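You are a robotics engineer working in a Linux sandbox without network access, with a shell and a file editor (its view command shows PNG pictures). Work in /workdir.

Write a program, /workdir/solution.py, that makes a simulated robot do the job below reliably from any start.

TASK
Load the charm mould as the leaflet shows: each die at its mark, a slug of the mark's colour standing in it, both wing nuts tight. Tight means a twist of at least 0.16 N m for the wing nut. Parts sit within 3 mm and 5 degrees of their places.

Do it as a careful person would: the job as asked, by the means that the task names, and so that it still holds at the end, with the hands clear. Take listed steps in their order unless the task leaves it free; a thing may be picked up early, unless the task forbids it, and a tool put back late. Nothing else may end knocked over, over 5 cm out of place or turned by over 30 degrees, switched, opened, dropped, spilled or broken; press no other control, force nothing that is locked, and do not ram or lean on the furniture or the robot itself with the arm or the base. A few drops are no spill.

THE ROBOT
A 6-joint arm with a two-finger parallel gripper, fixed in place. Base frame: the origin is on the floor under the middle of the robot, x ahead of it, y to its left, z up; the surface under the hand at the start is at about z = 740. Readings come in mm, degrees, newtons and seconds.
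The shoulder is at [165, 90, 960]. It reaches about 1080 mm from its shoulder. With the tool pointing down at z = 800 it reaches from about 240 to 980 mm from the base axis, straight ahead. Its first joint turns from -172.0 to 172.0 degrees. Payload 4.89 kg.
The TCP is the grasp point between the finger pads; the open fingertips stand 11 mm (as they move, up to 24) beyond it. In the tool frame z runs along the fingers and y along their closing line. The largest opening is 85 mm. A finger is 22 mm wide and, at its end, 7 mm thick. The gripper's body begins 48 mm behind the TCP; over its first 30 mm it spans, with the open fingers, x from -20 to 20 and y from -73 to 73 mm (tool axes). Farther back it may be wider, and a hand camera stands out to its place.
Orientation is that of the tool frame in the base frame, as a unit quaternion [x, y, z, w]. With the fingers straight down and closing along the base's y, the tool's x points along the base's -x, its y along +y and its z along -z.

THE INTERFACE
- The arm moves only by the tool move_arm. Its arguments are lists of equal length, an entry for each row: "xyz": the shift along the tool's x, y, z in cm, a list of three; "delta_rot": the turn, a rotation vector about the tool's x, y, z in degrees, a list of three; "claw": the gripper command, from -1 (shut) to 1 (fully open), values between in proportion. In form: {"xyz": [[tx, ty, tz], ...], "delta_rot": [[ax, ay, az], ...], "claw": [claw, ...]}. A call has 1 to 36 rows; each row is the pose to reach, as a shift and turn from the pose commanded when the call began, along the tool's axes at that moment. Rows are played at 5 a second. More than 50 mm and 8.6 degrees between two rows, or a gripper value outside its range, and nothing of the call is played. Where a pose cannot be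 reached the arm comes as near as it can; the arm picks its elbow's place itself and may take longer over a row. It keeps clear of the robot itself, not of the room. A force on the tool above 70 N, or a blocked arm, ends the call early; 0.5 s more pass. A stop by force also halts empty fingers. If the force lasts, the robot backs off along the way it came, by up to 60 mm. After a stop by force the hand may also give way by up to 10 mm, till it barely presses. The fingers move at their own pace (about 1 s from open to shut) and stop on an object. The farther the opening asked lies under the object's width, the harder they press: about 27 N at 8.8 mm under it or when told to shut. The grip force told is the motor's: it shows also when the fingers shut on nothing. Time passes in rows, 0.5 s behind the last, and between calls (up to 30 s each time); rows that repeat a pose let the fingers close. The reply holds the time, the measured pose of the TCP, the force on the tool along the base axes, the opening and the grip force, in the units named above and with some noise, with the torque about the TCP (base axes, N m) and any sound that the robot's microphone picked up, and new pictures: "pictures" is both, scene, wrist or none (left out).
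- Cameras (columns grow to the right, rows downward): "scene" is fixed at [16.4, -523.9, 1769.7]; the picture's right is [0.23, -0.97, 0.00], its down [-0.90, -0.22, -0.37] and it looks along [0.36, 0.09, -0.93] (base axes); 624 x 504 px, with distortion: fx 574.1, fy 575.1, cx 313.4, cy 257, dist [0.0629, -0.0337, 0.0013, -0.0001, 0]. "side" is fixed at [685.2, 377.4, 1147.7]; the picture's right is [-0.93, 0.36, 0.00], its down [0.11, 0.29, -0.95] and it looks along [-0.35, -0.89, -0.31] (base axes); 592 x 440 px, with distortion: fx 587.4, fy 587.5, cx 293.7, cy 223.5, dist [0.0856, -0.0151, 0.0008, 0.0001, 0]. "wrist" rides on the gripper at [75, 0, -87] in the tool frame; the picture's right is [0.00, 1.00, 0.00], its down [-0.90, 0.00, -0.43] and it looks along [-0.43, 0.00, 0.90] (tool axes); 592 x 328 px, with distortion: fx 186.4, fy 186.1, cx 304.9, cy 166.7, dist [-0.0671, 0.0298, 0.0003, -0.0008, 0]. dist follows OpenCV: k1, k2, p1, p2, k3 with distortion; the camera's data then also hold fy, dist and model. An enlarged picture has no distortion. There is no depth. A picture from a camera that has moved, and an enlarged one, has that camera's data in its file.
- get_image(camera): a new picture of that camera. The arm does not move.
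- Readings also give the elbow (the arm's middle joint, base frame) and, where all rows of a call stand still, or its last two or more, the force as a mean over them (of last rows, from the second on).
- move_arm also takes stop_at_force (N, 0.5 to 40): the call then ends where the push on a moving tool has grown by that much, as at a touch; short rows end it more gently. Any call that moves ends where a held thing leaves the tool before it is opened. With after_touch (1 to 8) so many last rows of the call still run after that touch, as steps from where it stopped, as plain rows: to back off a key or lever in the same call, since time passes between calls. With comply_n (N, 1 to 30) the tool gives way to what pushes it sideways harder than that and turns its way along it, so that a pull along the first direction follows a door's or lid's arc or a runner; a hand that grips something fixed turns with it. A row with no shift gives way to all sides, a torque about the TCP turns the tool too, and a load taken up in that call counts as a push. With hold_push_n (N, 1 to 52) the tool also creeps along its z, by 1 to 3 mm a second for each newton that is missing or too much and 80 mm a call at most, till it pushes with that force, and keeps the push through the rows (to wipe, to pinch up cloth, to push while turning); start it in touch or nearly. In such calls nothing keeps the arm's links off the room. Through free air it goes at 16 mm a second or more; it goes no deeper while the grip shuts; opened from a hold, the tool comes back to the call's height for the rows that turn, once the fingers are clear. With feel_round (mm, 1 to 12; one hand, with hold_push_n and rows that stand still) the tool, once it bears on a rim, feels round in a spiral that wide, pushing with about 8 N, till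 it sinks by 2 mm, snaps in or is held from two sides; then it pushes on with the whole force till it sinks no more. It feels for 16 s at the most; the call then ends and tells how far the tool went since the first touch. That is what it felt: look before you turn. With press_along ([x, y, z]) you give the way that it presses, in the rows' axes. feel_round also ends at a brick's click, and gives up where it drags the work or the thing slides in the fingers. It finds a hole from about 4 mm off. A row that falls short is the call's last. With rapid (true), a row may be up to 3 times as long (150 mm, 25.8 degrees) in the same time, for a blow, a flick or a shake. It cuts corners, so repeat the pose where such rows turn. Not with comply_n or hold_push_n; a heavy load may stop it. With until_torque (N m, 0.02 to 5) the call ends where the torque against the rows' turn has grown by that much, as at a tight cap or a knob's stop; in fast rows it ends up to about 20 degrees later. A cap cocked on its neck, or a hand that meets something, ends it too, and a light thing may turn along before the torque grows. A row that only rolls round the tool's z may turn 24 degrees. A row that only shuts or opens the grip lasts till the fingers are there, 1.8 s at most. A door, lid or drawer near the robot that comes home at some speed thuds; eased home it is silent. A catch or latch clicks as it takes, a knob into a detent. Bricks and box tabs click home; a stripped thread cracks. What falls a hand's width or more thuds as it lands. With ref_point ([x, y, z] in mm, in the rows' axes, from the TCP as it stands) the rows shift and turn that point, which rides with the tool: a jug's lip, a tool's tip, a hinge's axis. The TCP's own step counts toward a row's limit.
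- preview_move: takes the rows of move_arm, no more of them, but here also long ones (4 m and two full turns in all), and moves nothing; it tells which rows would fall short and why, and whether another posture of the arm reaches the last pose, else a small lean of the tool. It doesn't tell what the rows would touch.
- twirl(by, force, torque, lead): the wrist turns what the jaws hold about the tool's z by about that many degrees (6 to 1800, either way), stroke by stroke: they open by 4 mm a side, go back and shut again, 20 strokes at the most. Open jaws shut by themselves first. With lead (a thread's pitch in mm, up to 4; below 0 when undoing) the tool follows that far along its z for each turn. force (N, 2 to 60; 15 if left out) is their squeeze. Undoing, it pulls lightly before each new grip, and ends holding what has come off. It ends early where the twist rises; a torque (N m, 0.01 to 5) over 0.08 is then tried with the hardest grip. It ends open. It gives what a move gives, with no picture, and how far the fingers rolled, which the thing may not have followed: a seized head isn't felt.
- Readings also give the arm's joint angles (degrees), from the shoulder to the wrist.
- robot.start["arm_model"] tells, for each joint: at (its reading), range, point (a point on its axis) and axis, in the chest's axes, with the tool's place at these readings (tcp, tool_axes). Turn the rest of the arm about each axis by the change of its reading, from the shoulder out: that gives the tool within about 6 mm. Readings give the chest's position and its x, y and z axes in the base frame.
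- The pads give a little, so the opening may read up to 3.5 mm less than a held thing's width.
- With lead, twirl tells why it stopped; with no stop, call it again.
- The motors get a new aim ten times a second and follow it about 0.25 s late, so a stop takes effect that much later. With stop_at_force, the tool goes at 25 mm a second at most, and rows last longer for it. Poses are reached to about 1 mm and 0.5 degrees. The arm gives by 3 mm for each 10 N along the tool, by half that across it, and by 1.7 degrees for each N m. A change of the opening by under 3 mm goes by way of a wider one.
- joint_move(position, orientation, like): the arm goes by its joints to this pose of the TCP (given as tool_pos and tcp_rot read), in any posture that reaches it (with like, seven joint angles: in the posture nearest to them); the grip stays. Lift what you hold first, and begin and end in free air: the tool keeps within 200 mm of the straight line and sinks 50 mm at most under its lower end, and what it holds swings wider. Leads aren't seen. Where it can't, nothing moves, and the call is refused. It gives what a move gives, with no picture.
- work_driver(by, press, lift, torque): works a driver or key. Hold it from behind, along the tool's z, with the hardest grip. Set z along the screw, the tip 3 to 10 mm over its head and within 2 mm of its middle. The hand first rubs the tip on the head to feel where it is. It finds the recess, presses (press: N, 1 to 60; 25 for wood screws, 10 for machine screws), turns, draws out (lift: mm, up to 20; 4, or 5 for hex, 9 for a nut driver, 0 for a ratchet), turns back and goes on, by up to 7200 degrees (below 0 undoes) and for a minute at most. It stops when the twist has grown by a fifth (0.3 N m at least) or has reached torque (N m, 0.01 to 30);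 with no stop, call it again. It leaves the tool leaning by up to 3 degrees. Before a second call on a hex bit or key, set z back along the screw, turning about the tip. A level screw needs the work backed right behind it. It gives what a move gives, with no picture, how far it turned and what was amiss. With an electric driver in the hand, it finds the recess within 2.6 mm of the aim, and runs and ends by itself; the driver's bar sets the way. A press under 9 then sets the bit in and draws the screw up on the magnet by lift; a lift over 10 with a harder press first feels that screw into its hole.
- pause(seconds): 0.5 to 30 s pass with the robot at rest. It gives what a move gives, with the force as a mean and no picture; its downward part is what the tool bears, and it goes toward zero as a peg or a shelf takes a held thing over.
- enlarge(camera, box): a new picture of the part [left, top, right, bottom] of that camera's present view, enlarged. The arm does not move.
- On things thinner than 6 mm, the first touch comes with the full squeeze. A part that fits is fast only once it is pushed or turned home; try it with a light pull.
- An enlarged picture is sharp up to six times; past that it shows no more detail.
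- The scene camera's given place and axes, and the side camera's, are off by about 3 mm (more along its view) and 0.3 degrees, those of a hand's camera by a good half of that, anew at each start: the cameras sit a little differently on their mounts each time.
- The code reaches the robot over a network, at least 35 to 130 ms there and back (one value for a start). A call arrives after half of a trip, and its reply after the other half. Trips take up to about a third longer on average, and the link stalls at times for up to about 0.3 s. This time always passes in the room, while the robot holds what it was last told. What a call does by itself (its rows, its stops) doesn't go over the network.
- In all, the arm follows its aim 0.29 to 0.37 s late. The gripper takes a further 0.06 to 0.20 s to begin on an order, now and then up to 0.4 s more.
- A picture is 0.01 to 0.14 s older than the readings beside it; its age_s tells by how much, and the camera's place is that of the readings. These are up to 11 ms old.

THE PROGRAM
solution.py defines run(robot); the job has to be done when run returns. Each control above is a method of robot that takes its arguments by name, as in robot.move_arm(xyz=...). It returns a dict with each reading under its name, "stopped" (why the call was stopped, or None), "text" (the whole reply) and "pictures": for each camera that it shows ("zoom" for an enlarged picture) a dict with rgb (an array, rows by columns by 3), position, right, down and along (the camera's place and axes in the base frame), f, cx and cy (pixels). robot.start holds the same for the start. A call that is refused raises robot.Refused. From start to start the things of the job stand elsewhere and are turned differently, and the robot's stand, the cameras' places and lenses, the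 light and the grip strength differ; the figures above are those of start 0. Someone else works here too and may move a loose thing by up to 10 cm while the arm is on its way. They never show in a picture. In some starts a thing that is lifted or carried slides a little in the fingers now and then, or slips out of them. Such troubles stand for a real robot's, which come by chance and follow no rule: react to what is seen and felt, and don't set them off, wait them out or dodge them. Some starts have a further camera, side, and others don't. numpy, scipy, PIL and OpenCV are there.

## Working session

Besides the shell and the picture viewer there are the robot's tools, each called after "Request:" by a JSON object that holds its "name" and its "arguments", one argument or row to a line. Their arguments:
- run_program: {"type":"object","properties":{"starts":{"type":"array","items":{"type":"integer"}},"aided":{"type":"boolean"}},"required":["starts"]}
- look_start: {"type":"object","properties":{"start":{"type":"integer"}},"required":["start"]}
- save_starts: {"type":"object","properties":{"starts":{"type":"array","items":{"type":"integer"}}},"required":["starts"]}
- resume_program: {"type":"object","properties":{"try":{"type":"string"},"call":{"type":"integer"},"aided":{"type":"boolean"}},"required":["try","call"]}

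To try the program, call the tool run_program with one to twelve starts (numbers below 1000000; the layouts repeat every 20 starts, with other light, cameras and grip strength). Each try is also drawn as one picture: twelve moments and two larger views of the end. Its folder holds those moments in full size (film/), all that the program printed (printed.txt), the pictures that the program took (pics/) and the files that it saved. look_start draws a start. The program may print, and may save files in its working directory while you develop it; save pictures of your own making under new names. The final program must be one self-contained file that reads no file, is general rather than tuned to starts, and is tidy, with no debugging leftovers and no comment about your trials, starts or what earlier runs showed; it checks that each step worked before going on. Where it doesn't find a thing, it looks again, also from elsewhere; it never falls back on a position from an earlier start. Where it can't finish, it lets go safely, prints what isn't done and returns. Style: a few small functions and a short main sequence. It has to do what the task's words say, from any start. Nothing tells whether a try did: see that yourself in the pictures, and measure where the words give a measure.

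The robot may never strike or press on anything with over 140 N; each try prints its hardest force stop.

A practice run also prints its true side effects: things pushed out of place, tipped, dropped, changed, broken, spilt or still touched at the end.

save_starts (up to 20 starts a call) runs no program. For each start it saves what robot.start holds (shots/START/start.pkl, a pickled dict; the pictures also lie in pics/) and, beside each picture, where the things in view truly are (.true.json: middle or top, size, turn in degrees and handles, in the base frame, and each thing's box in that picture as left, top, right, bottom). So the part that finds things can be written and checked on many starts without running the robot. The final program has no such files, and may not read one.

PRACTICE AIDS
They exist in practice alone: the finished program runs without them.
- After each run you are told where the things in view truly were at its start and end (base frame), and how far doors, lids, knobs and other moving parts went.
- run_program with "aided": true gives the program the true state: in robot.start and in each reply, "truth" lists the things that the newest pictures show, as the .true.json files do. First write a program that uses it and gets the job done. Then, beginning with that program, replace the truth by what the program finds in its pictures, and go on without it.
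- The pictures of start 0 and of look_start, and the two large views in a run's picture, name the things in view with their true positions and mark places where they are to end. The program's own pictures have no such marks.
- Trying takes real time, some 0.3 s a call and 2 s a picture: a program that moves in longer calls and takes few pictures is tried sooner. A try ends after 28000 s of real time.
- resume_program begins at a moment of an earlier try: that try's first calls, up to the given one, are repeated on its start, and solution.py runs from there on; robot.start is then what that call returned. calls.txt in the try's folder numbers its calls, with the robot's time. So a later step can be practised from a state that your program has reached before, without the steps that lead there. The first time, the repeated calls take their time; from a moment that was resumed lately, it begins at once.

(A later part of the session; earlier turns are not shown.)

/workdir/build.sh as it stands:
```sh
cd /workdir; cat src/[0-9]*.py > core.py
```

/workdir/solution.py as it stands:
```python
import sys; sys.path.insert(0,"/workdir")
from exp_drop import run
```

```bash
cd /workdir; cat src/3_arm.py src/4_find.py
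```

```text
# ---------------------------------------------------------------- the arm

SHOULDER = np.array([60, 0, 960])
CAMERA = frame(75, 0, -87.2) @ frame(ry=-25.5) @ frame(rz=90)


def posture(tool):
    """The first and the last joint's angles at this pose, and how far the arm is stretched (817 at most)."""
    wrist = apply(tool, [0, 0, -242]) - SHOULDER
    swing = np.arctan2(wrist[1], wrist[0]) - np.arcsin(min(1, 133.3 / np.hypot(*wrist[:2])))
    side = np.array([-np.sin(swing), np.cos(swing), 0])
    ahead = np.cross(tool[:3, 2], side)
    stretch = np.linalg.norm(wrist - 133.3 * side - 100 * ahead / np.linalg.norm(ahead))
    return np.degrees(swing), wrap(np.degrees(swing) + 180 - yaw_of(tool)), stretch


def within_reach(tool):
    """The pose, moved in or out along its radius till the arm has it with ease."""
    out = (tool[:2, 3] - SHOULDER[:2]) / np.linalg.norm(tool[:2, 3] - SHOULDER[:2])
    tool = frame(*out * max(0, 330 - out @ (tool[:2, 3] - SHOULDER[:2]))) @ tool
    for _ in range(6):
        tool = frame(*-out * max(0, posture(tool)[2] - 795)) @ tool
    return tool


def fingertip(gap):
    """How far the fingers reach beyond the TCP at this opening."""
    return 24.3 - 57.15 + np.sqrt(57.15 ** 2 - (gap / 2 - 6.2) ** 2)


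def hand_points(gap):
    """Points that fill the fingers, the gripper and its camera with a margin, and what a touch of each costs."""
    half, tip, points = gap / 2, fingertip(gap), []
    for z in [*np.arange(tip + 1, tip - 16, -4), *np.arange(tip - 22, -80, -10)]:
        low = z > tip - 16
        outer = np.interp(z, [-50, tip - 38, tip - 22, tip - 10, tip], [76, half + 30, half + 17, half + 13, half + 9])
        xs = np.linspace(-12.5, 12.5, 7) if low else np.linspace(-22, 22, 5) * (0.7 if z > -40 else 1)
        ys = np.linspace(half if z > -40 else 5, outer, 4 if z > -40 else 7)
        points += [(x, side * y, z, 0.25 if low else 0.05) for x in xs for y in ys for side in (-1, 1)]
    points += [(x, y, z, 0.03) for x in range(-62, 105, 11) for y in range(-33, 34, 11) for z in (-76, -110)]
    points += [(*point, 0.01) for z in range(-130, -250, -20) for point in polar(np.full(12, 52), z)]
    return np.array(points)[:, :3], np.array(points)[:, 3]


class Hand:
    """The robot's tool: its moves, its readings and its camera."""

    def __init__(self, robot):
        self.robot, self.lens, self.gap = robot, robot.start['pictures']['wrist'], 85
        self.mount, self.offsets, self.reply, self.load = np.eye(4), [], robot.start, None
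        tint = light_and_tint(self.lens)[1][:round(self.lens['cy'])]
        self.table = usual_tint(tint, np.median(tint.real) + 1j * np.median(tint.imag))
        self.note(self.lens)

    def note(self, picture):
        """Learn the constant offset between the places told for the camera and for the tool."""
        turn = Rotation.from_quat(self.reply['tcp_rot'])
        self.offsets.append(picture['position'] - turn.apply(CAMERA[:3, 3]) - np.array(self.reply['tool_pos']))

    @property
    def pose(self):
        return frame(*np.mean(self.offsets, axis=0) + self.reply['tool_pos'],
                     *Rotation.from_quat(self.reply['tcp_rot']).as_rotvec(degrees=True))

    @property
    def width(self):
        return self.reply['finger_gap']

    def play(self, rows, **stops):
        """Play poses given from the tool's own. True if the call ran to its end."""
        try:
            self.reply = self.robot.move_arm(xyz=[(row[:3, 3] / 10).tolist() for row in rows],
                                             delta_rot=[turn_of(row).tolist() for row in rows],
                                             claw=[self.gap / 42.5 - 1] * len(rows), **stops)
        except self.robot.Refused as refusal:
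            raise Problem(f'a move was refused: {refusal}') from refusal
        if self.load and self.width < 1.5:
            self.grip(self.load.grip.width + 10)
            raise Problem('it slipped out of the fingers')
        return not self.reply['stopped']

    def move(self, goal, step=40, rest=0, **stops):
        """Go straight to the pose, turning the way that the last joint allows. True if nothing stopped it."""
        start = self.pose
        swing, roll, _ = np.subtract(posture(goal), posture(start))
        lean = turn_of(inv(start) @ frame(rz=roll - swing) @ goal)
        count = int(max(apart(start, goal) / step, (abs(swing - roll) + np.linalg.norm(lean)) / 8)) + 1
        path = [start]
        for share in [*np.arange(1, count + 1) / count] + [1] * rest:
            path.append(frame(rz=(swing - roll) * share) @ start @ frame(0, 0, 0, *lean * share))
            path[-1][:3, 3] = start[:3, 3] + (goal[:3, 3] - start[:3, 3]) * share
        return all(self.play(inv(path[k]) @ path[k + 1:k + 21], **stops) for k in range(0, len(path) - 1, 20))

    def settle(self, goal, within=1.0):
        """Work off what a move has left between the tool and the pose, in mm and degrees."""
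        for _ in range(6):
            miss = inv(goal) @ self.pose
            there = np.hypot(*miss[:2, 3]) < within and abs(miss[2, 3]) < 1 and np.abs(turn_of(miss)).max() < within
            if there or not self.move(goal, stop_at_force=8):
                return

    def rise(self, height=TRAVEL):
        if self.pose[2, 3] < height - 5:
            self.move(frame(z=20) @ self.pose, step=10)
            self.move(within_reach(at_height(self.pose, height)))

    def travel(self, goal):
        """Go up, across above everything on the table, and stop at or over the pose."""
        self.rise()
        if not self.move(within_reach(at_height(goal, max(goal[2, 3], TRAVEL))), step=20 if self.load else 40, rest=1):
            raise Problem('the arm was stopped on its way')

    def descend(self, goal, within=1.0):
        """Come down to the pose from above, stopping at a touch."""
        free = self.move(goal, step=15, stop_at_force=8)
        if apart(self.pose, goal) > (6 if free else 2.5):
            raise Problem('the hand met something on its way down')
        if free:
            self.settle(goal, within)

    def grip(self, gap):
        self.gap, self.load = gap, None
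        self.play([np.eye(4)] * 2)

    def press(self, force, **search):
        """Sink straight down till the hand pushes with that force."""
        self.play([np.eye(4)] * 2, hold_push_n=force, press_along=(-self.pose[2, :3]).tolist(), **search)

    def roll(self, angle, sink=0, step=15, **stops):
        """Turn clockwise about the fingers. True if nothing stopped it."""
        count = int(abs(angle) / step) + 1
        return self.play([frame(z=sink * k / count, rz=angle * k / count) for k in range(1, count + 1)], **stops)

    def feel(self):
        """The force on the tool at rest, and the twist about the vertical."""
        self.reply = self.robot.pause(seconds=0.5)
        return np.array([*self.reply['mean force'], self.reply['wrist_torque'][2]])

    def look(self, points=None):
        """A picture of these points, or else of all that lies before the fingers."""
        size, centre = np.array(self.lens['rgb'].shape[1::-1]), np.array([self.lens['cx'], self.lens['cy']])
        seen = np.array([[-0.94, -0.87, 1], [0.94, 0.17, 1]])
        if points is not None:
            seen = apply(inv(self.pose @ CAMERA @ self.mount), points)
        pixels = np.clip(centre + self.lens['f'] * seen[:, :2] / np.maximum(seen[:, 2:], 1), 0, size)
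        half = size * np.clip(np.max(np.ptp(pixels, axis=0) / size), 1 / 6, 1) / 2
        middle = np.clip((pixels.min(axis=0) + pixels.max(axis=0)) / 2, half, size - half)
        box = np.rint(np.r_[middle - half, middle + half]).astype(int).tolist()
        picture = self.robot.enlarge(camera='wrist', box=box)['pictures']['zoom']
        self.note(picture)
        return View(picture, self.mount, self.table)

    def look_at(self, kind, pose, margin):
        return self.look(apply(pose, kind.points[:, None] + margin * np.vstack([np.eye(3), -np.eye(3)])).reshape(-1, 3))


# ---------------------------------------------------------------- the parts and the workplace

class Grip:
    """A way to take a part: the tool's yaws on it, its width there and the fingertips' height.

    cost ranks the grips, fits tells if the part can go to its seat in it, and swing stands a lying part up.
    """

    def __init__(self, yaws, width, tips, cost=0, fits=True, shift=0, swing=0):
        self.yaws, self.width, self.tips, self.cost = yaws, width, tips, cost
        self.fits, self.shift, self.swing = fits, shift, swing
        self.pitches = (40,) if swing else (0, -15, 15, -28, 28)

    def tool(self, yaw, pitch):
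        """The tool's pose in the part's frame."""
        slant = np.radians(pitch)
        beyond = (6 - 11 * abs(np.sin(slant))) / np.cos(slant)
        return (downward(0, 0, self.tips + 6, yaw) @ frame(self.shift, ry=pitch)
                @ frame(z=beyond - fingertip(self.width)))


ALONG, ACROSS, AROUND = (0, 180), (90, 270), range(0, 360, 15)
FALLEN_SLUG, FALLEN_SPRING = (kind.toppled(180, frame(ry=-90)) for kind in (SLUG, SPRING))
FLIPPED_DIE = Kind([[oblong(41.7, 41.7, 1.7, z) for z in (0, 22)]], [oblong(41.7, 41.7, 1.7, 22)], 90)
FALLEN_DIE = Kind([[oblong(21.6, 42, 0.5, z) for z in (0.5, 41.4)]],  # a groove runs nearer to its top
                  [oblong(14.8, 42, 0.5, 41.6, 3.4), oblong(6, 42, 0.5, 41.6, -7.8)], 360)
FALLEN_NUTS = [NUT.toppled(360, frame(ry=-90) @ frame(rz=90 + roll)) for roll in (0, -17, 17)]
GRIPS = {
    **{die: [Grip(ALONG, 42, 9), Grip(ALONG, 42, 15, 1), Grip(ACROSS, 42, 9, 3, False), Grip(ACROSS, 42, 15, 3, False)]
       for die in DIES.values()},
    SLUG: [Grip(AROUND, 14, 9), Grip(AROUND, 14, 15, 1.5)],
    BAR: [Grip(ALONG, 36, 4, shift=6), Grip(ALONG, 36, 4, 4, False, 50), Grip(ALONG, 36, 14, 6, False)],
    SPRING: [Grip(AROUND, 20, 7), Grip(AROUND, 20, 15, 1)],
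    NUT: [Grip(ALONG, 4, 10.7), Grip(ACROSS, 39, 6, 4, False)],
    FLIPPED_DIE: [Grip(ALONG + ACROSS, 42, 5, 0, False, 0, -75), Grip(ALONG + ACROSS, 42, 9, 9, False)],
    FALLEN_DIE: [Grip((0,), 42, 10, 0, False, 2, -75), Grip(ALONG, 42, 20, 9, False)],
    FALLEN_SLUG: [Grip(ALONG, 14, 2, 0, False, 3, -75), Grip(ALONG, 14, 2, 9, False)],
    FALLEN_SPRING: [Grip(ALONG, 20, 2, 0, False, 3, -75), Grip(ALONG, 20, 2, 9, False)],
    **{nut: [Grip((0,), 38, 1, 0, False, 5, -75), Grip(ALONG, 38, 1, 9, False)] for nut in FALLEN_NUTS},
}


class Part:
    """A part of the job: its shapes, upright first, its colour and size, its seat and the height where it enters."""

    def __init__(self, name, kinds, colour, size, seat, entry):
        self.name, self.kinds, self.kind, self.colour, self.size = name, kinds, kinds[0], colour, size
        self.seat, self.entry, self.seated, self.attempts, self.tried = seat, entry, False, 0, []
        self.least = 0.66 if self.kind is NUT else 0.78  # the score of a sighting that can be believed


def list_parts(marks):
    """The parts in the leaflet's order, given each mark's figure and hue."""
    pockets, studs = list(zip(POCKETS, marks)), list(zip(STUDS, ('left', 'right')))
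    return ([Part(f'{figure} die', [DIES[figure], FLIPPED_DIE, FALLEN_DIE], (-68, 20, 0.3, 2), 34,
                  frame(x, MIDLINE, 14), 20)
             for x, (figure, _) in pockets]
            + [Part(f'slug for the {figure}', [SLUG, FALLEN_SLUG], (hue, 17, 0.25, 2), 16, frame(x, MIDLINE, 30), 36)
               for x, (figure, hue) in pockets]
            + [Part('press bar', [BAR], (115, 35, 0.08, 0.3), 36, frame(0, MIDLINE, 52), STUD_TOP - 6)]
            + [Part(f'{side} spring', [SPRING, FALLEN_SPRING], (122, 20, 0.55, 3), 20, frame(x, MIDLINE, 70), STUD_TOP)
               for x, side in studs]
            + [Part(f'{side} wing nut', [NUT, *FALLEN_NUTS], (110, 45, 0.05, 0.3), 16, frame(x, MIDLINE, 103, rz=-5), 104)
               for x, side in studs])


class Bench:
    """What is known of the workplace: the mould's pose, the parts, and the overviews so far."""

    def __init__(self, hand):
        self.hand, self.mould, self.parts, self.views = hand, None, [], []
        self.stations = [(-150, 110), (-150, -90), (230, -90), (230, 110)]

    def overview(self, tool):
        self.hand.travel(tool)
        self.views.append(self.hand.look())
        return self.views[-1]

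    def survey(self):
        """Look the table over afresh."""
        self.views = []
        for x, y in self.stations[::-1]:
            self.overview(self.mould @ downward(x, y, 290, -90))

    def boxes(self):
        """The boxes, in the mould's frame, that it fills with its holder, its studs and the parts on it."""
        seated = [apply(part.seat, part.kind.points) for part in self.parts if part.seated]
        return np.array([[(-116, -38, 0), (116, 38, 20)], [(-141, 0, 0), (141, 54, 12)],
                         [(-141, -54, 0), (-95, 54, 12)], [(95, -54, 0), (141, 54, 12)]]
                        + [[(x - 9, MIDLINE - 9, 0), (x + 9, MIDLINE + 9, STUD_TOP)] for x in STUDS]
                        + [[points.min(axis=0), points.max(axis=0)] for points in seated])

    def in_mould(self, points):
        local = apply(inv(self.mould), points)
        return np.any([np.all((local > low - 2) & (local < high + 2), axis=-1) for low, high in self.boxes()], axis=0)

    def places(self, view, spot):
        """Where a part that the view shows at this spot may rest: on the bare table, or on top of one of the boxes."""
        around = view.project(spot + np.vstack([ring(d, TABLE - spot[2]) for d in (70, 100)]))
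        bare = np.mean(sample(view.busy(), around[None])) < 0.75
        for low, high in [*self.boxes()] + [np.array([(-999, -999, 0), (999, 999, 0)])] * int(bare):
            point = spot + (view.eye - spot) * high[2] / (view.eye - spot)[2]
            if np.all(np.abs(apply(inv(self.mould), point) - (low + high) / 2)[:2] < (high - low)[:2] / 2 + 2):
                if high[2] < 75 and not self.in_mould(point):
                    yield frame(*point[:2], TABLE + high[2])

    def clutter(self, points, weights, known=()):
        """How badly each set of points lies in things: in the mould, or where no overview shows bare table behind."""
        corners = [apply(self.mould, list(itertools.product(*box.T))) for box in self.boxes()]
        doubt, cleared = np.full(points.shape[:-1], 0.2), np.zeros(points.shape[:-1], bool)
        for view in self.views:
            pixels = view.project(points)
            state = sample(view.busy() * (1 - 0.5 * view.covered([*corners, *known], 3)), pixels)
            shown = view.shows(pixels)
            cleared |= shown & (state < 0.25)
            doubt = np.where(shown & (state > 0.75), 1, np.where(shown & ((state < 0.25) | (doubt < 1)), 0, doubt))
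        solid = self.in_mould(points) | (points[..., 2] < TABLE - 1)
        return np.sum(np.where(solid, 0.6, weights * doubt * np.where(cleared, 0.03, 1)), axis=1)


# ---------------------------------------------------------------- finding things

def align(mould, views, mount_freedom=(0,) * 6):
    """The mould's pose, and the camera's mount, that bring the marks to where the views show them."""
    seen = [(view, mark, read_mark(view, mould @ frame(*mark))) for view in views for mark in MARKS]
    seen = [(view, mark, reading[0]) for view, mark, reading in seen if reading]
    if len(seen) < 2 * len(views):
        return mould
    mount = views[0].mount

    def moved(x):
        for view in views:
            view.mount = mount @ frame(*x[4:] * mount_freedom)
        return mould @ frame(5 * x[0], 5 * x[1], x[2] * any(mount_freedom), rz=2 * x[3])

    def misfit(x):
        pose = moved(x)
        return np.r_[x, np.ravel([(view.project(apply(pose, mark)) - pixel) * view.grain(pose) / 0.1
                                  for view, mark, pixel in seen])]

    return moved(least_squares(misfit, np.zeros(10), loss='soft_l1', f_scale=2).x)


def find_mould(bench):
    """Look from above where the scene camera points, then around that place, till the mould is seen."""
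    scene = bench.hand.robot.start['pictures']['scene']
    aim = np.array(scene['position']) + np.array(scene['along']) * (TABLE - scene['position'][2]) / scene['along'][2]
    bench.hand.rise(TABLE + 310)
    for turn in (0, -20, 20, -40, 40, -60, 60):
        spot = apply(frame(rz=turn), aim)
        view = bench.overview(downward(*spot[:2], TABLE + 310, np.degrees(np.arctan2(spot[1], spot[0])) + 180))
        guess = search(MOULD, [frame(*spot, rz=yaw) for yaw in range(0, 360, 4)], view, 260, 2.5)
        mould, score = fit(MOULD, guess, [view], [5, 5, 0, 0, 0, 3], reaches=(5, 3, 2, 1))
        if score > 0.45 and sum(bool(read_mark(view, mould @ frame(*mark))) for mark in MARKS) >= 2:
            return mould
    raise Problem('the mould was not found')


def calibrate(bench):
    """View the marks from several sides to learn how the camera sits. Gives each mark's figure and hue."""
    hand, views = bench.hand, []
    for yaw, pitch, height in [(-90, 0, 150), (-90, 25, 170), (0, 0, 200), (0, 0, 80), (180, 0, 80)]:
        tool = bench.mould @ downward(*MARKS[1], yaw, pitch) @ frame(z=-height)
        hand.travel(tool)
        hand.move(tool, rest=2)
        views.append(hand.look(apply(bench.mould, oblong(150, 40, 1, 20, *MARKS[1, :2]))))
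    for _ in range(2):
        bench.mould = align(bench.mould, views, (2, 2, 2.5, 0.2, 0.2, 0.2))
    for thing in [hand, *bench.views]:
        thing.mount = views[0].mount
    for view in views:
        readings = [read_mark(view, bench.mould @ frame(*mark)) for mark in MARKS]
        if all(readings) and {figure for _, figure, _ in readings} == set(FIGURES):
            return [reading[1:] for reading in readings]
    raise Problem('the marks cannot be read')


def locate(part, kind, guess, view, reach):
    """A score for the part being near the guess in this shape, the shape, and its pose."""
    grain = max(view.grain(guess), kind.radius / 50, 0.5)
    yaws = np.arange(0, kind.period or 1, np.clip(170 * grain / kind.radius, 2.5, 10))
    pose = search(kind, [guess @ frame(rz=yaw) for yaw in yaws], view, reach, grain)
    pose, score = fit(kind, pose, [view], [3, 3, 0, 0, 0, 5 * bool(kind.period)])
    if kind in DIES.values():
        score = min(score, fit(Kind([], kind.loops[1:], 360), pose, [view], [0.2, 0.2, 0, 0, 0, 0], reaches=[1])[1])
    if kind is FLIPPED_DIE:  # no cavity may show
        score = min(score, 1.2 - np.mean(find_edges(Kind([], [ring(27, 22)], 0), pose, view, 5)[3]))
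    unusual = int(kind is not part.kind) + int(pose[2, 3] > TABLE + 5)
    return score + 0.3 * contrast(view, part.colour, kind, pose) - 0.08 * unusual, kind, pose


def best(sightings):
    return max(sightings, key=lambda sighting: sighting[0], default=(0, None, None))


def look_closely(hand, part, kinds, guess):
    """The part's best score, shape and pose in an enlarged picture of that place."""
    view = hand.look_at(kinds[0], guess, 12)
    return best(locate(part, kind, guess, view, 12) for kind in kinds)


def candidates(bench, part, view):
    """The likeliest poses for the part in an overview."""
    guesses = [best(locate(part, kind, place, view, max(10, kind.radius - 15)) for kind in part.kinds)
               for spot in blobs(view, part.colour, part.size, TABLE + 0.6 * part.kind.height, 8)
               for place in bench.places(view, spot)]
    return [pose for score, _, pose in sorted(guesses, key=lambda guess: -guess[0])
            if score > 0.5 and not bench.in_mould(apply(pose, [0, 0, 10]))][:3]


def find(bench, part):
    """Go the rounds of the overviews, ever wider, till a close look shows the part. Gives its shape and pose."""
    bench.hand.gap = 85
    for spread, yaw in [(1, -90), (0.5, -30), (1.3, -150), (1.3, None)]:
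        seen = []
        for x, y in list(bench.stations):
            aim = (yaw, 0) if yaw else (np.degrees(np.arctan2(y, x)), 25)
            view = bench.overview(bench.mould @ downward(x * spread, min(y * spread, 110), 290, *aim))
            for guess in candidates(bench, part, view):
                seen.append(look_closely(bench.hand, part, part.kinds, guess))
                if seen[-1][0] > part.least + 0.12:
                    bench.stations.sort(key=lambda station: station != (x, y))
                    return seen[-1][1:]
        if best(seen)[0] > part.least:
            return best(seen)[1:]
    raise Problem(f'the {part.name} was not found')


def visit_mould(bench):
    """Bring the camera over the mould and note where it now lies."""
    bench.hand.travel(bench.mould @ downward(0, 0, 185, -90))
    bench.mould = align(bench.mould, [bench.hand.look(apply(bench.mould, oblong(150, 40, 1, 20, *MARKS[1, :2])))])


def is_seated(bench, part):
    seat = bench.mould @ part.seat
    view = bench.hand.look_at(part.kind, seat, 8)
    pose, score = fit(part.kind, seat, [view], [1.5, 1.5, 0, 0, 0, bool(part.kind.period)])
    return score > 0.48 and apart(pose, seat) < (2 if part.kind is SLUG else 2.5)
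```

```bash
cd /workdir; cat src/5_handle.py; ps aux | grep t27 | head; cat t27.py
```

```text
# ---------------------------------------------------------------- taking and placing

class Load:
    """What is in the fingers: its kind, the grip, the tool's pitch on it, and its pose in the tool's frame."""

    def __init__(self, kind, grip, pitch, pose):
        self.kind, self.grip, self.pitch, self.gripped, self.pose = kind, grip, pitch, pose, pose

    def tool(self, place):
        """The tool's pose that puts the part at that place, with the fingers across the mould where that is free."""
        period = self.kind.period
        yaws = np.arange(0, 360, period or 180) + (0 if period else yaw_of(place) - yaw_of(place @ inv(self.pose)))
        return min((place @ frame(rz=yaw) @ inv(self.pose) for yaw in yaws), key=lambda tool: abs(posture(tool)[1]))


def choose_grip(bench, kind, pose, tried):
    """The grip, pitch and tool pose that keep the hand clearest of other things."""
    options = []
    for grip in GRIPS[kind]:
        points, weights = hand_points(grip.width + 10)
        tools = [(pose @ grip.tool(yaw, pitch), pitch) for yaw in grip.yaws for pitch in grip.pitches]
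        tools = [(tool, pitch) for tool, pitch in tools if abs(posture(tool)[1]) < 165 and posture(tool)[2] < 800]
        if tools:
            hands = np.array([apply(tool, points) for tool, _ in tools])
            for (tool, pitch), touch in zip(tools, bench.clutter(hands, weights, [apply(pose, kind.points)])):
                again = sum(np.linalg.norm(turn_of(inv(tool) @ old)) < 25 and apart(tool, old) < 4 for old in tried)
                strain = (3 + abs(pitch) / 15) * bool(pitch) + abs(posture(tool)[1]) / 200
                options.append((touch + grip.cost + strain + 3 * again, grip, pitch, tool))
    if not options:
        raise Problem('it is out of reach')
    return min(options, key=lambda option: option[0])[1:]


def take(bench, part, kind, pose):
    """Shut the fingers on the part that was seen at this pose, after a last look from just above it."""
    hand = bench.hand
    grip, pitch, tool = choose_grip(bench, kind, pose, part.tried)
    hand.gap = grip.width + 10
    hand.travel(tool)
    part.tried.append(tool)
    hand.descend(frame(z=kind.height + 23 - grip.tips) @ tool, 2)
    score, _, now = look_closely(hand, part, [kind], pose)
    twist = wrap(yaw_of(now) - yaw_of(pose), kind.period) if kind.period else 0
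    if score < part.least - 0.08 or apart(now, pose) > 7 or abs(twist) > 30:
        raise Problem('it is not where it was seen')
    now = frame(*now[:3, 3], rz=yaw_of(pose) + twist)
    tool = now @ inv(pose) @ tool
    hand.descend(frame(z=kind.height + 4 - grip.tips) @ tool)
    hand.descend(tool)
    hand.grip(0)
    if abs(hand.width - grip.width + 0.7) > 2.5:
        hand.grip(grip.width + 10)
        raise Problem('the fingers did not shut on it')
    held = inv(hand.pose) @ now
    held[1, 3] -= apply(held, [0, 0, kind.height / 2])[1]
    hand.load = Load(kind, grip, pitch, held)
    part.tried.clear()


def measure(hand):
    """See how far the part has slid down in the fingers."""
    kind, pose = hand.load.kind, hand.pose @ hand.load.gripped
    if kind is NUT:  # the fingers hide it
        return
    view, freedom = hand.look_at(kind, pose, 12), [0.25, 0.25, 1, 0, 0, 0.3 * bool(kind.period)]
    fits = [fit(kind, frame(z=-slide) @ pose, [view], freedom, reaches=(1.2, 0.8, 0.6)) for slide in range(-2, 9, 2)]
    hand.load.pose = inv(hand.pose) @ max(fits, key=lambda f: f[1] + 0.05 * (apart(f[0], pose) < 1.2))[0]


def set_down(bench):
    """Put the held part on a free piece of table, where it can be gripped afresh."""
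    hand, load = bench.hand, bench.hand.load
    tools = [bench.mould @ downward(x, y, 0, yaw, load.pitch + load.grip.swing)
             for x in range(-200, 201, 25) for y in (-115, -140, -165, -190) for yaw in ALONG]
    lowest = apply(tools[0] @ load.pose, load.kind.points)[:, 2].min()
    tools = [frame(z=TABLE - lowest) @ tool for tool in tools]
    tools = [tool for tool in tools if apart(within_reach(tool), tool) < 1 and abs(posture(tool)[1]) < 150]
    points, weights = hand_points(load.grip.width + 10)
    room = [(x, y, 5) for x in np.linspace(-1, 1, 41) * (load.kind.radius + 45) for y in range(-55, 56, 5)]
    middles = [apply(tool @ load.pose, [0, 0, load.kind.height / 2]) for tool in tools]
    rooms = [apply(frame(x, y, TABLE, rz=yaw_of(bench.mould)), room) for x, y, _ in middles]
    costs = bench.clutter(np.array([apply(tool, points) for tool in tools]), weights) + bench.clutter(np.array(rooms), 0.2)
    tool = tools[np.argmin(costs + [(apart(tool, hand.pose) / 2 + abs(posture(tool)[1])) / 200 for tool in tools])]
    hand.travel(tool)
    hand.descend(frame(z=16) @ tool, 3)
    hand.move(frame(z=-8) @ tool, step=2, stop_at_force=3)
    hand.press(2)
    hand.grip(load.grip.width + 10)


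def insert(bench, part):
    """Bring the held part over its seat and let it down. True if it rests there."""
    hand, load = bench.hand, bench.hand.load
    seat, depth = bench.mould @ part.seat, part.entry - part.seat[2, 3]
    hand.travel(load.tool(seat))
    hand.descend(frame(z=depth + 16) @ load.tool(seat), 2)
    measure(hand)
    hand.descend(frame(z=depth + (7 if part.kind is NUT else 4)) @ load.tool(seat), 0.5)
    for left in range(5, -1, -1):
        hand.move(at_height(hand.pose, load.tool(seat)[2, 3] + 1), step=3, stop_at_force=6)
        hand.press(4)
        if part.kind is NUT:
            return start_thread(hand)
        if abs((hand.pose @ load.pose - seat)[2, 3]) > 2.5:
            measure(hand)
        *aside, above = (hand.pose @ load.pose - seat)[:3, 3]
        if above < 2.5 and (part.kind is not SLUG or np.hypot(*aside) < 0.8 or not left):
            return True
        if above < 2.5:
            hand.move(frame(z=2) @ hand.pose)
            hand.settle(frame(z=2) @ load.tool(seat), 0.5)
        elif np.hypot(*(force := hand.feel())[:2]) > 4:
            hand.move(frame(*0.15 * force[:2], 1) @ hand.pose)
        elif force[2] > 1.5:
            hand.press(8, feel_round=3)
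    return False


# ---------------------------------------------------------------- the wing nuts

PITCH, SNUG, TIGHT = 1.25, 0.1, 0.28


def is_threaded(hand):
    """Pull lightly on the nut. True if the stud holds it."""
    height = hand.pose[2, 3]
    for _ in range(8):
        hand.move(frame(z=1.5) @ hand.pose)
        if hand.feel()[2] < -4:
            return True
        if hand.pose[2, 3] > height + 5:
            break
    return False


def start_thread(hand):
    """Turn the nut that rests on its stud. True if the thread has taken it."""
    hand.roll(90, step=8, hold_push_n=3)
    return is_threaded(hand)


def take_wings(bench, nut):
    """Shut the fingers flat on the wings of the nut, with the wrist wound back. True if they hold them."""
    hand = bench.hand
    tool = min((nut @ Grip(ALONG, 4, 11.5).tool(yaw, 0) for yaw in ALONG), key=lambda t: abs(posture(t)[1] + 75))
    if apart(hand.pose, tool) > 20:
        hand.gap = 50
        hand.travel(tool)
        hand.descend(frame(z=15) @ tool, 2)
    hand.move(tool)
    hand.settle(tool)
    hand.grip(0)
    return 1.5 < hand.width < 6.5


def wring(hand, twist):
    """Turn on in small steps. True once the wrist feels that twist, False if the nut runs free."""
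    for step in range(25):
        felt = np.mean([hand.feel()[3] for _ in range(3)])
        if felt > twist or (step > 3 and felt < 0.05):
            return felt > twist
        hand.roll(np.clip((TIGHT - felt) * 40, 1.5, 8))
    return False


def screw(bench, part, twist):
    """Spin the nut down in half turns till it bears, and on to that twist."""
    hand = bench.hand
    for stroke in range(20):
        if not take_wings(bench, bench.mould @ part.seat):
            hand.grip(50)
            part.seat = part.seat @ frame(rz=-60)
            continue
        before = posture(hand.pose)[1]
        bears = ((twist > SNUG and not stroke)
                 or not hand.roll(100 - before, PITCH * (100 - before) / 360, step=8, until_torque=0.1))
        done = bears and wring(hand, twist)
        turned = posture(hand.pose)[1] - before
        part.seat = frame(z=-PITCH * turned / 360) @ part.seat @ frame(rz=-turned)
        hand.grip(50)
        if done:
            return
    raise Problem(f'the {part.name} does not get tight')


# ---------------------------------------------------------------- the job

def install(bench, part, kind, pose):
    """Take the part from where it was seen to its seat, or else to a place where it can be gripped better."""
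    hand = bench.hand
    take(bench, part, kind, pose)
    load = hand.load
    if not load.grip.fits or load.pitch or pose[2, 3] > TABLE + 5:
        set_down(bench)
    elif not any(insert(bench, part) for _ in range(3)):
        raise Problem('it does not go home')
    elif kind is NUT:
        hand.grip(50)
        part.seated, part.seat = True, frame(*part.seat[:3, 3], rz=yaw_of(inv(bench.mould) @ hand.pose))
        screw(bench, part, SNUG)
    else:
        hand.grip(load.grip.width + 8)


def load_mould(bench):
    """Fit the first part that is not in its seat, till all are. Slugs are checked anew till the bar covers them."""
    bar = next(part for part in bench.parts if part.kind is BAR)
    while part := next((part for part in bench.parts if not part.seated), None):
        part.attempts += 1
        if part.attempts > 12:
            raise Problem(f'the {part.name} could not be fitted')
        sighting = find(bench, part)
        try:
            install(bench, part, *sighting)
        except Problem as problem:
            print(f'{part.name}: {problem}')
            let_go(bench)
            bench.survey()
        visit_mould(bench)
        if part.kind is not NUT:
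            part.seated = is_seated(bench, part)
        for slug in bench.parts:
            if slug.kind is SLUG and slug is not part and slug.seated and not bar.seated:
                slug.seated = is_seated(bench, slug)


def let_go(bench):
    """Put down what is still in the fingers."""
    for _ in range(3):
        try:
            if bench.hand.load:
                set_down(bench)
        except Problem as problem:
            print(f'While putting a part down: {problem}')


def run(robot):
    bench = Bench(Hand(robot))
    try:
        bench.mould = find_mould(bench)
        bench.parts = list_parts(calibrate(bench))
        bench.survey()
        load_mould(bench)
        for nut in bench.parts[-2:]:
            screw(bench, nut, TIGHT)
        print('The mould is loaded.')
    except Problem as problem:
        print(f'Not done: {problem}. Not fitted:', ', '.join(part.name for part in bench.parts if not part.seated))
    bench.hand.rise(TABLE + 250)
agent     4911  0.0  0.0   4320  2608 ?        S    19:52   0:00 grep t27
"scores of all shapes on the close-ups of the drop runs"
from tl import *
import collections,sys
from multiprocessing import Pool
def one(f):
    n=f.split('/')[-1]; D=load(f); nm=[k for k in('slug','spring','nut','die','bar') if k in n][0]
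    p=[p for p in list_parts([('flower',75),('star',-85),('heart',8)]) if p.name.replace(' ','_') in n][0]
    g=frame(*D['pose'][:3,3]); v=View(D['pic'],D['mount'],D['table'])
    T=[t for t in D['truth'] if (' die' if nm=='die' else nm) in t['name'] and np.linalg.norm(t['centre'][:2]-g[:2,3])<8 and abs(t['centre'][2]-g[2,3]-13)<12]
    st='false' if not T else 'other' if nm=='die' and T[0]['name']!=p.name and T[0]['tilt']<10 else {0:'up',1:'side',2:'flip' if nm in('die','nut') else 'up'}[round(T[0]['tilt']/90)]
    R=[locate(p,k,g,v,12) for k in p.kinds]
    return f,nm,st,bool(g[2,3]>745),[r[0] for r in R],[yaw_of(r[2]) for r in R],v.grain(g)
if __name__=='__main__':
    fs=sorted(sum((glob.glob(d+'/k*close*.pkl') for d in sys.argv[1:]),[]))
    R=Pool(2).map(one,fs); pickle.dump(R,open('t27.pk','wb')); G=collections.defaultdict(list)
    for f,nm,st,up,s,y,g in R: G[nm,st,up].append([s[0],max(s[1:2] if nm=='die' else s[1:] or [0]),s[2] if nm=='die' else 0])
    for k in sorted(G):
        r=np.array(G[k]); print(*k,len(r),*[np.percentile(r[:,i],[0,10,50,90,100]) for i in range(3) if r[:,i].any()])
```

```bash
cd /workdir; sleep 120; cat /tmp/bash_jobs.1000/780dbb078ddf/stdout; cat devsol.py devrun.py hooks.py exp_drop.py ev.py; ls runs/018_start86 | grep -c close
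```

```text
bar up False 8 [0.91 0.91 1.04 1.15 1.16]
die false False 9 [0.42 0.47 0.49 0.51 0.56] [0.41 0.41 0.41 0.43 0.44] [0.46 0.46 0.52 0.6  0.61]
die false True 24 [0.12 0.19 0.26 0.37 0.4 ] [0.26 0.27 0.5  0.59 0.62] [0.3  0.34 0.38 0.48 0.56]
die flip False 34 [0.28 0.29 0.3  0.33 0.34] [0.85 0.88 1.   1.06 1.11] [0.25 0.38 0.49 0.55 0.61]
die other False 39 [0.35 0.44 0.46 0.51 0.63] [0.4  0.41 0.42 0.62 0.68] [0.25 0.43 0.48 0.54 0.61]
die side False 107 [0.16 0.27 0.37 0.42 0.44] [0.19 0.45 0.53 0.62 0.68] [0.51 0.79 0.88 0.92 0.96]
die up False 44 [0.99 1.05 1.12 1.18 1.23] [0.38 0.41 0.43 0.5  0.62] [0.33 0.42 0.51 0.57 0.67]
die up True 14 [0.33 0.34 0.38 0.76 0.99] [0.27 0.33 0.41 0.42 0.43] [0.29 0.34 0.36 0.48 0.54]
nut false False 162 [0.14 0.32 0.4  0.46 0.6 ] [0.12 0.36 0.53 0.58 0.62]
nut false True 24 [0.31 0.35 0.49 0.7  0.71] [0.21 0.27 0.34 0.38 0.41]
nut side False 66 [0.08 0.12 0.32 0.4  0.51] [0.51 0.6  0.7  0.78 0.91]
nut up False 29 [0.75 0.79 0.96 1.03 1.04] [0.19 0.22 0.37 0.48 0.51]
slug false False 9 [0.32 0.43 0.53 0.56 0.56] [0.36 0.39 0.47 0.5  0.54]
slug false True 15 [0.16 0.3  0.42 0.53 0.64] [0.3  0.32 0.47 0.57 0.6 ]
slug side False 18 [0.38 0.46 0.67 0.71 0.78] [0.51 0.82 0.99 1.07 1.07]
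slug up False 36 [0.95 1.02 1.12 1.17 1.2 ] [0.35 0.48 0.62 0.76 0.78]
slug up True 16 [0.77 0.9  0.95 1.03 1.04] [0.33 0.34 0.41 0.63 0.73]
spring false False 4 [0.39 0.42 0.49 0.5  0.5 ] [0.44 0.44 0.5  0.56 0.58]
spring false True 19 [0.34 0.35 0.47 0.52 0.54] [0.31 0.33 0.45 0.58 0.61]
spring side False 11 [0.4  0.41 0.48 0.6  0.65] [0.72 0.74 0.83 0.91 0.92]
spring side True 7 [0.32 0.36 0.4  0.5  0.54] [0.56 0.59 0.64 0.7  0.71]
spring up False 23 [0.81 0.92 1.1  1.17 1.19] [0.24 0.4  0.57 0.69 0.75]
spring up True 7 [0.83 0.83 0.89 0.97 1.02] [0.43 0.46 0.51 0.53 0.54]
import sys; sys.path.insert(0,"/workdir")
from devrun import run
"dev wrapper: logs calls and estimates against the truth"
import sys,time,pickle,traceback; sys.path.insert(0,'/workdir')
import numpy as np, cv2
import core
from core import *
np.set_printoptions(precision=2,suppress=True,linewidth=250)
S=dict(n=0,truth=None,pic=0,view=None)
LOG=open('log.txt','w')
def log(*a): print(f"[{S['n']}]",*a,file=LOG,flush=True)
class R:
    def __init__(s,r): s.r=r; s.start=r.start; s.Refused=r.Refused
    def __getattr__(s,k):
        def f(**kw):
            r=getattr(s.r,k)(**kw); S['n']+=1
            if r.get('truth'): S['truth']=r['truth']
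            if 'tool_pos' in r:
                ex={a:b for a,b in kw.items() if a not in('xyz','delta_rot','claw')}
                print(f"    [{S['n']}] {k} {len(kw.get('xyz',[]))} {ex} t{r['t']} {r['tool_pos']} j6 {r['joint angles'][-1]} F{r.get('mean force',r['force'])} T{r['wrist_torque']} g{r['finger_gap']} {(r['stopped'] or '')[:110]}",*[r[q] for q in r if 'sound' in q or 'hear' in q],file=LOG,flush=True)
            return r
        return f
def terr(kind,pose):
    T=[t for t in S['truth'] or []]
    if not T: return ''
    c=apply(pose,[0,0,kind.height/2]); t=min(T,key=lambda t:np.linalg.norm(c-t['centre']))
    return f"truth {t['name']} d={c-np.mean(S['hand'].offsets,0)-t['centre']} yaw {wrap(yaw_of(pose)-t['yaw'],kind.period or 1):.1f} tilt {t['tilt']} est {np.degrees(np.arccos(min(1,pose[2,2]))):.1f}"
def hook(name,fmt):
    f=getattr(core,name)
    def g(*a,**k):
        t0=time.process_time()
        try: r=f(*a,**k)
        except Problem as p: log(name,'PROBLEM',p); raise
        log(name,fmt(r,*a),f'cpu {time.process_time()-t0:.1f}'); return r
    setattr(core,name,g)
_fit=core.fit
def fit2(kind,pose,views,*a,**k):
    r=_fit(kind,pose,views,*a,**k); S['fit']=(r[0],r[1],views[0]); S.setdefault('sc',[]).append(round(float(r[1]),2)); return r
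core.fit=fit2
def snap(tag,kind,pose,**extra):
    v=S['view']; im=np.ascontiguousarray(np.uint8(np.clip(np.exp(v.light)-8,0,255))[...,::-1])
    if pose is not None:
        for u,w in v.project(apply(pose,outline(kind,pose,v)[0])):
            if 0<=u<591 and 0<=w<327: im[int(round(w)),int(round(u))]=(0,255,0)
    n=f"k{S['n']:04d}_{tag.replace(' ','_')}"; cv2.putText(im,n,(4,14),0,.5,(255,255,255)); cv2.imwrite(n+'.jpg',im)
    pickle.dump(dict(pic=S['picture'],mount=v.mount,pose=pose,tool=S['hand'].pose,truth=S['truth'],offset=np.mean(S['hand'].offsets,0),**extra),open(n+'.pkl','wb'))
    return ''
_V=core.View.__init__
def V2(s,p,m,t): _V(s,p,m,t); S['view']=s; S['picture']=p
core.View.__init__=V2
_H=core.Hand.__init__
def H2(s,r): _H(s,r); S['hand']=s
core.Hand.__init__=H2
def rel(P): return np.r_[P[:3,3],turn_of(P)]
exec(open('/workdir/hooks.py').read())
def run(robot,main=None):
    t0=time.time()
    try: (main or core.run)(R(robot))
    except Exception: traceback.print_exc(file=sys.stdout)
    log('end real',round(time.time()-t0),'cpu',round(time.process_time()))
def kname(k):
    for n in('SLUG','SPRING','BAR','NUT','FALLEN_SLUG','FALLEN_SPRING','FLIPPED_DIE','FALLEN_DIE'):
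        if getattr(core,n) is k: return n
    return 'FALLEN_NUT%d'%FALLEN_NUTS.index(k) if k in FALLEN_NUTS else 'DIE'
hook('find_mould',lambda r,b:f"{rel(r)} score {S['sc'][-1]}")
hook('calibrate',lambda r,b:f"{[(a,round(float(h))) for a,h in r]} {rel(b.mould)} mount {rel(b.hand.mount)}")
_loc=core.locate
def loc2(*a,**k):
    r=_loc(*a,**k); S.setdefault('loc',[]).append(r); return r
core.locate=loc2
def f_close(r,h,p,ks,g,*a):
    L=S['loc'][-len(ks):]; sc,k,P=r
    return f"{p.name} {'None' if sc<p.least else 'weak' if sc<p.least+.12 else 'sure'} {kname(k)} {rel(P)} sc {[round(float(x[0]),2) for x in L]} {terr(k,P)}"+snap('close '+p.name,k,P,guess=g,table=h.table)
hook('look_closely',f_close)
hook('choose_grip',lambda r,b,k,P,t:f"{kname(k)} w{r[0].width} tips {r[0].tips} fits {r[0].fits} roll {posture(r[2])[1]:.0f} stretch {posture(r[2])[2]:.0f} lean {r[1]} at {apply(inv(b.mould),P[:3,3]).round()}")
def dh(r,held,k):
    c=[0,0,k.height/2]; return np.r_[apply(r,c)-apply(held,c),turn_of(r@inv(held))[1]].round(1)
_m=core.measure
def m2(h):
    held=h.load.pose; _m(h); L=h.load; k=L.kind
    if k is not NUT: log('measure',f"{kname(k)} change {dh(L.pose,held,k)} {max(S['sc'][-6:])} {terr(k,h.pose@L.pose)}"+snap('held '+kname(k),k,h.pose@L.pose,held=held,width=L.grip.width))
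core.measure=m2
hook('insert',lambda r,b,p:f"{p.name} {r}")
hook('is_seated',lambda r,b,p:f"{p.name} {r} {S['sc'][-1]} {rel(inv(b.mould@p.seat)@S['fit'][0])} {terr(p.kind,S['fit'][0])}"+snap('seat '+p.name,p.kind,S['fit'][0],mould=b.mould,table=b.hand.table))
hook('screw',lambda r,b,p,t:f"{p.name} {t} {rel(p.seat)}")
hook('wring',lambda r,h,t:f"{t} {'done' if r else 'free'} T{h.reply['wrist_torque']}")
for n in('set_down','start_thread','take'): hook(n,lambda r,*a:r)
hook('find',lambda r,b,p:f"{p.name} {kname(r[0])} {terr(*r)}")
"dev experiment: drop or flip every part once, then let the program recover"
import sys; sys.path.insert(0,"/workdir")
import devrun, core
from devrun import *
done=set(); rng=None
_install=core.install
def tell(bench,part):
    nm=part.name if 'die' in part.name else {core.SLUG:'slug',core.SPRING:'spring',core.NUT:'nut',core.BAR:'bar'}[part.kind]
    return [(apply(inv(bench.mould),t['centre']).round().tolist(),t['tilt']) for t in S['truth'] if nm in t['name'] and (t['tilt']>5 or t['centre'][2]>756)]
def install(bench,part,kind,pose):
    hand=bench.hand; n=bench.parts.index(part)
    if n in done or part.kind is core.BAR: return _install(bench,part,kind,pose)
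    if n==0:
        old=core.GRIPS[kind]; core.GRIPS[kind]=core.GRIPS[core.FLIPPED_DIE][:1]
        try: core.take(bench,part,kind,pose)
        finally: core.GRIPS[kind]=old
        done.add(n); L=hand.load; core.set_down(bench); part.foot=(hand.pose@L.pose)[:3,2]; log('EXP flipped'); return
    core.take(bench,part,kind,pose); done.add(n)
    onm=n in ONM
    spot=bench.mould@(frame(rng.uniform(-70,70),rng.uniform(-30,30)) if onm else frame(rng.uniform(-200,250),rng.uniform(-190,-110)))
    tool=core.within_reach(spot@downward(0,0,185,rng.choice([0,180]),0 if onm else rng.choice([-1,1])*rng.uniform(25,50)))
    hand.travel(tool); w=hand.load.grip.width
    hand.grip(w+15); hand.travel(spot@downward(0,0,260,-90)); hand.look(); log('EXP dropped',part.name,onm,tell(bench,part))
    raise Problem('dropped')
core.install=install
core.screw=lambda *a:None
def main(robot):
    global rng,ONM
    bench=core.Bench(core.Hand(robot)); rng=np.random.default_rng(int(robot.start['pictures']['wrist']['rgb'].sum()))
    ONM=[rng.choice([1,2,3,4,5]),rng.choice([7,8,20])]
    bench.mould=core.find_mould(bench); bench.parts=core.list_parts(core.calibrate(bench))
    for x, y in bench.stations[:0:-1]: bench.overview(bench.mould @ downward(x, y, 290, -90))
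    while True:
        try: core.load_mould(bench); break
        except Problem as p:
            part=next(p for p in bench.parts if not p.seated); print('GIVE UP',p); log('GIVE UP',p,tell(bench,part)); part.seated=True
            if part.kind in core.DIES.values(): bench.parts[bench.parts.index(part)+3].seated=True; 
            if part.kind is core.SLUG or part.kind in core.DIES.values(): core.is_seated=lambda b,p,f=core.is_seated,q=bench.parts[bench.parts.index(part)%3+3]:p is q or f(b,p)
def run(robot): devrun.run(robot,main)
"events of a run between two call numbers"
import sys,re
d=sys.argv[1]; a,b=(int(x) for x in (sys.argv[2:4] or (0,99999))); L=open(d+'/log.txt').read().splitlines(); last=good='sc []'
def sq(l):
    l=re.sub(r' +',' ',re.sub(r'cpu [\d.]+$','',l)).replace('move_arm','mv').replace('[ ','[').replace(' ]',']')
    l=re.sub(r'(\d)\.\d\d',lambda m:m[0],l); l=re.sub(r' est \S+','',l); return l.strip()
for i,l in enumerate(L):
    n=int(re.match(r' *\[(\d+)\]',l)[1])
    if not a<=n<=b: continue
    if l.startswith(' '):
        if 'left the tool' in l or 'above 70' in l or 'blocked' in l or 'exceed' in l: print('  !',sq(l)[:150])
        continue
    if 'look_closely' in l:
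        last=l
        if 'None' not in l: good=l
        continue
    s=sq(l)
    if ' find ' in l: print(s[:150],re.search(r'sc \[.*?\]',good)[0])
    elif 'PROBLEM it is not where' in l: print('  MOVED',re.sub(r'.*?(None|weak|sure)',r'\1',sq(last))[:170])
    elif 'choose_grip' in l: print('  ',re.sub(r'.*choose_grip \S+','',s))
    elif 'PROBLEM' in l or 'EXP' in l or 'GIVE' in l or 'set_down' in l or ('is_seated' in l and 'True' in l and 'slug' not in l): print('  ',s[:130] if 'is_seated' not in l else ' '.join(s.split()[:5]))
342
```

```bash
cd /workdir; sh build.sh; cp devsol.py solution.py
```

```text
(no output)
```

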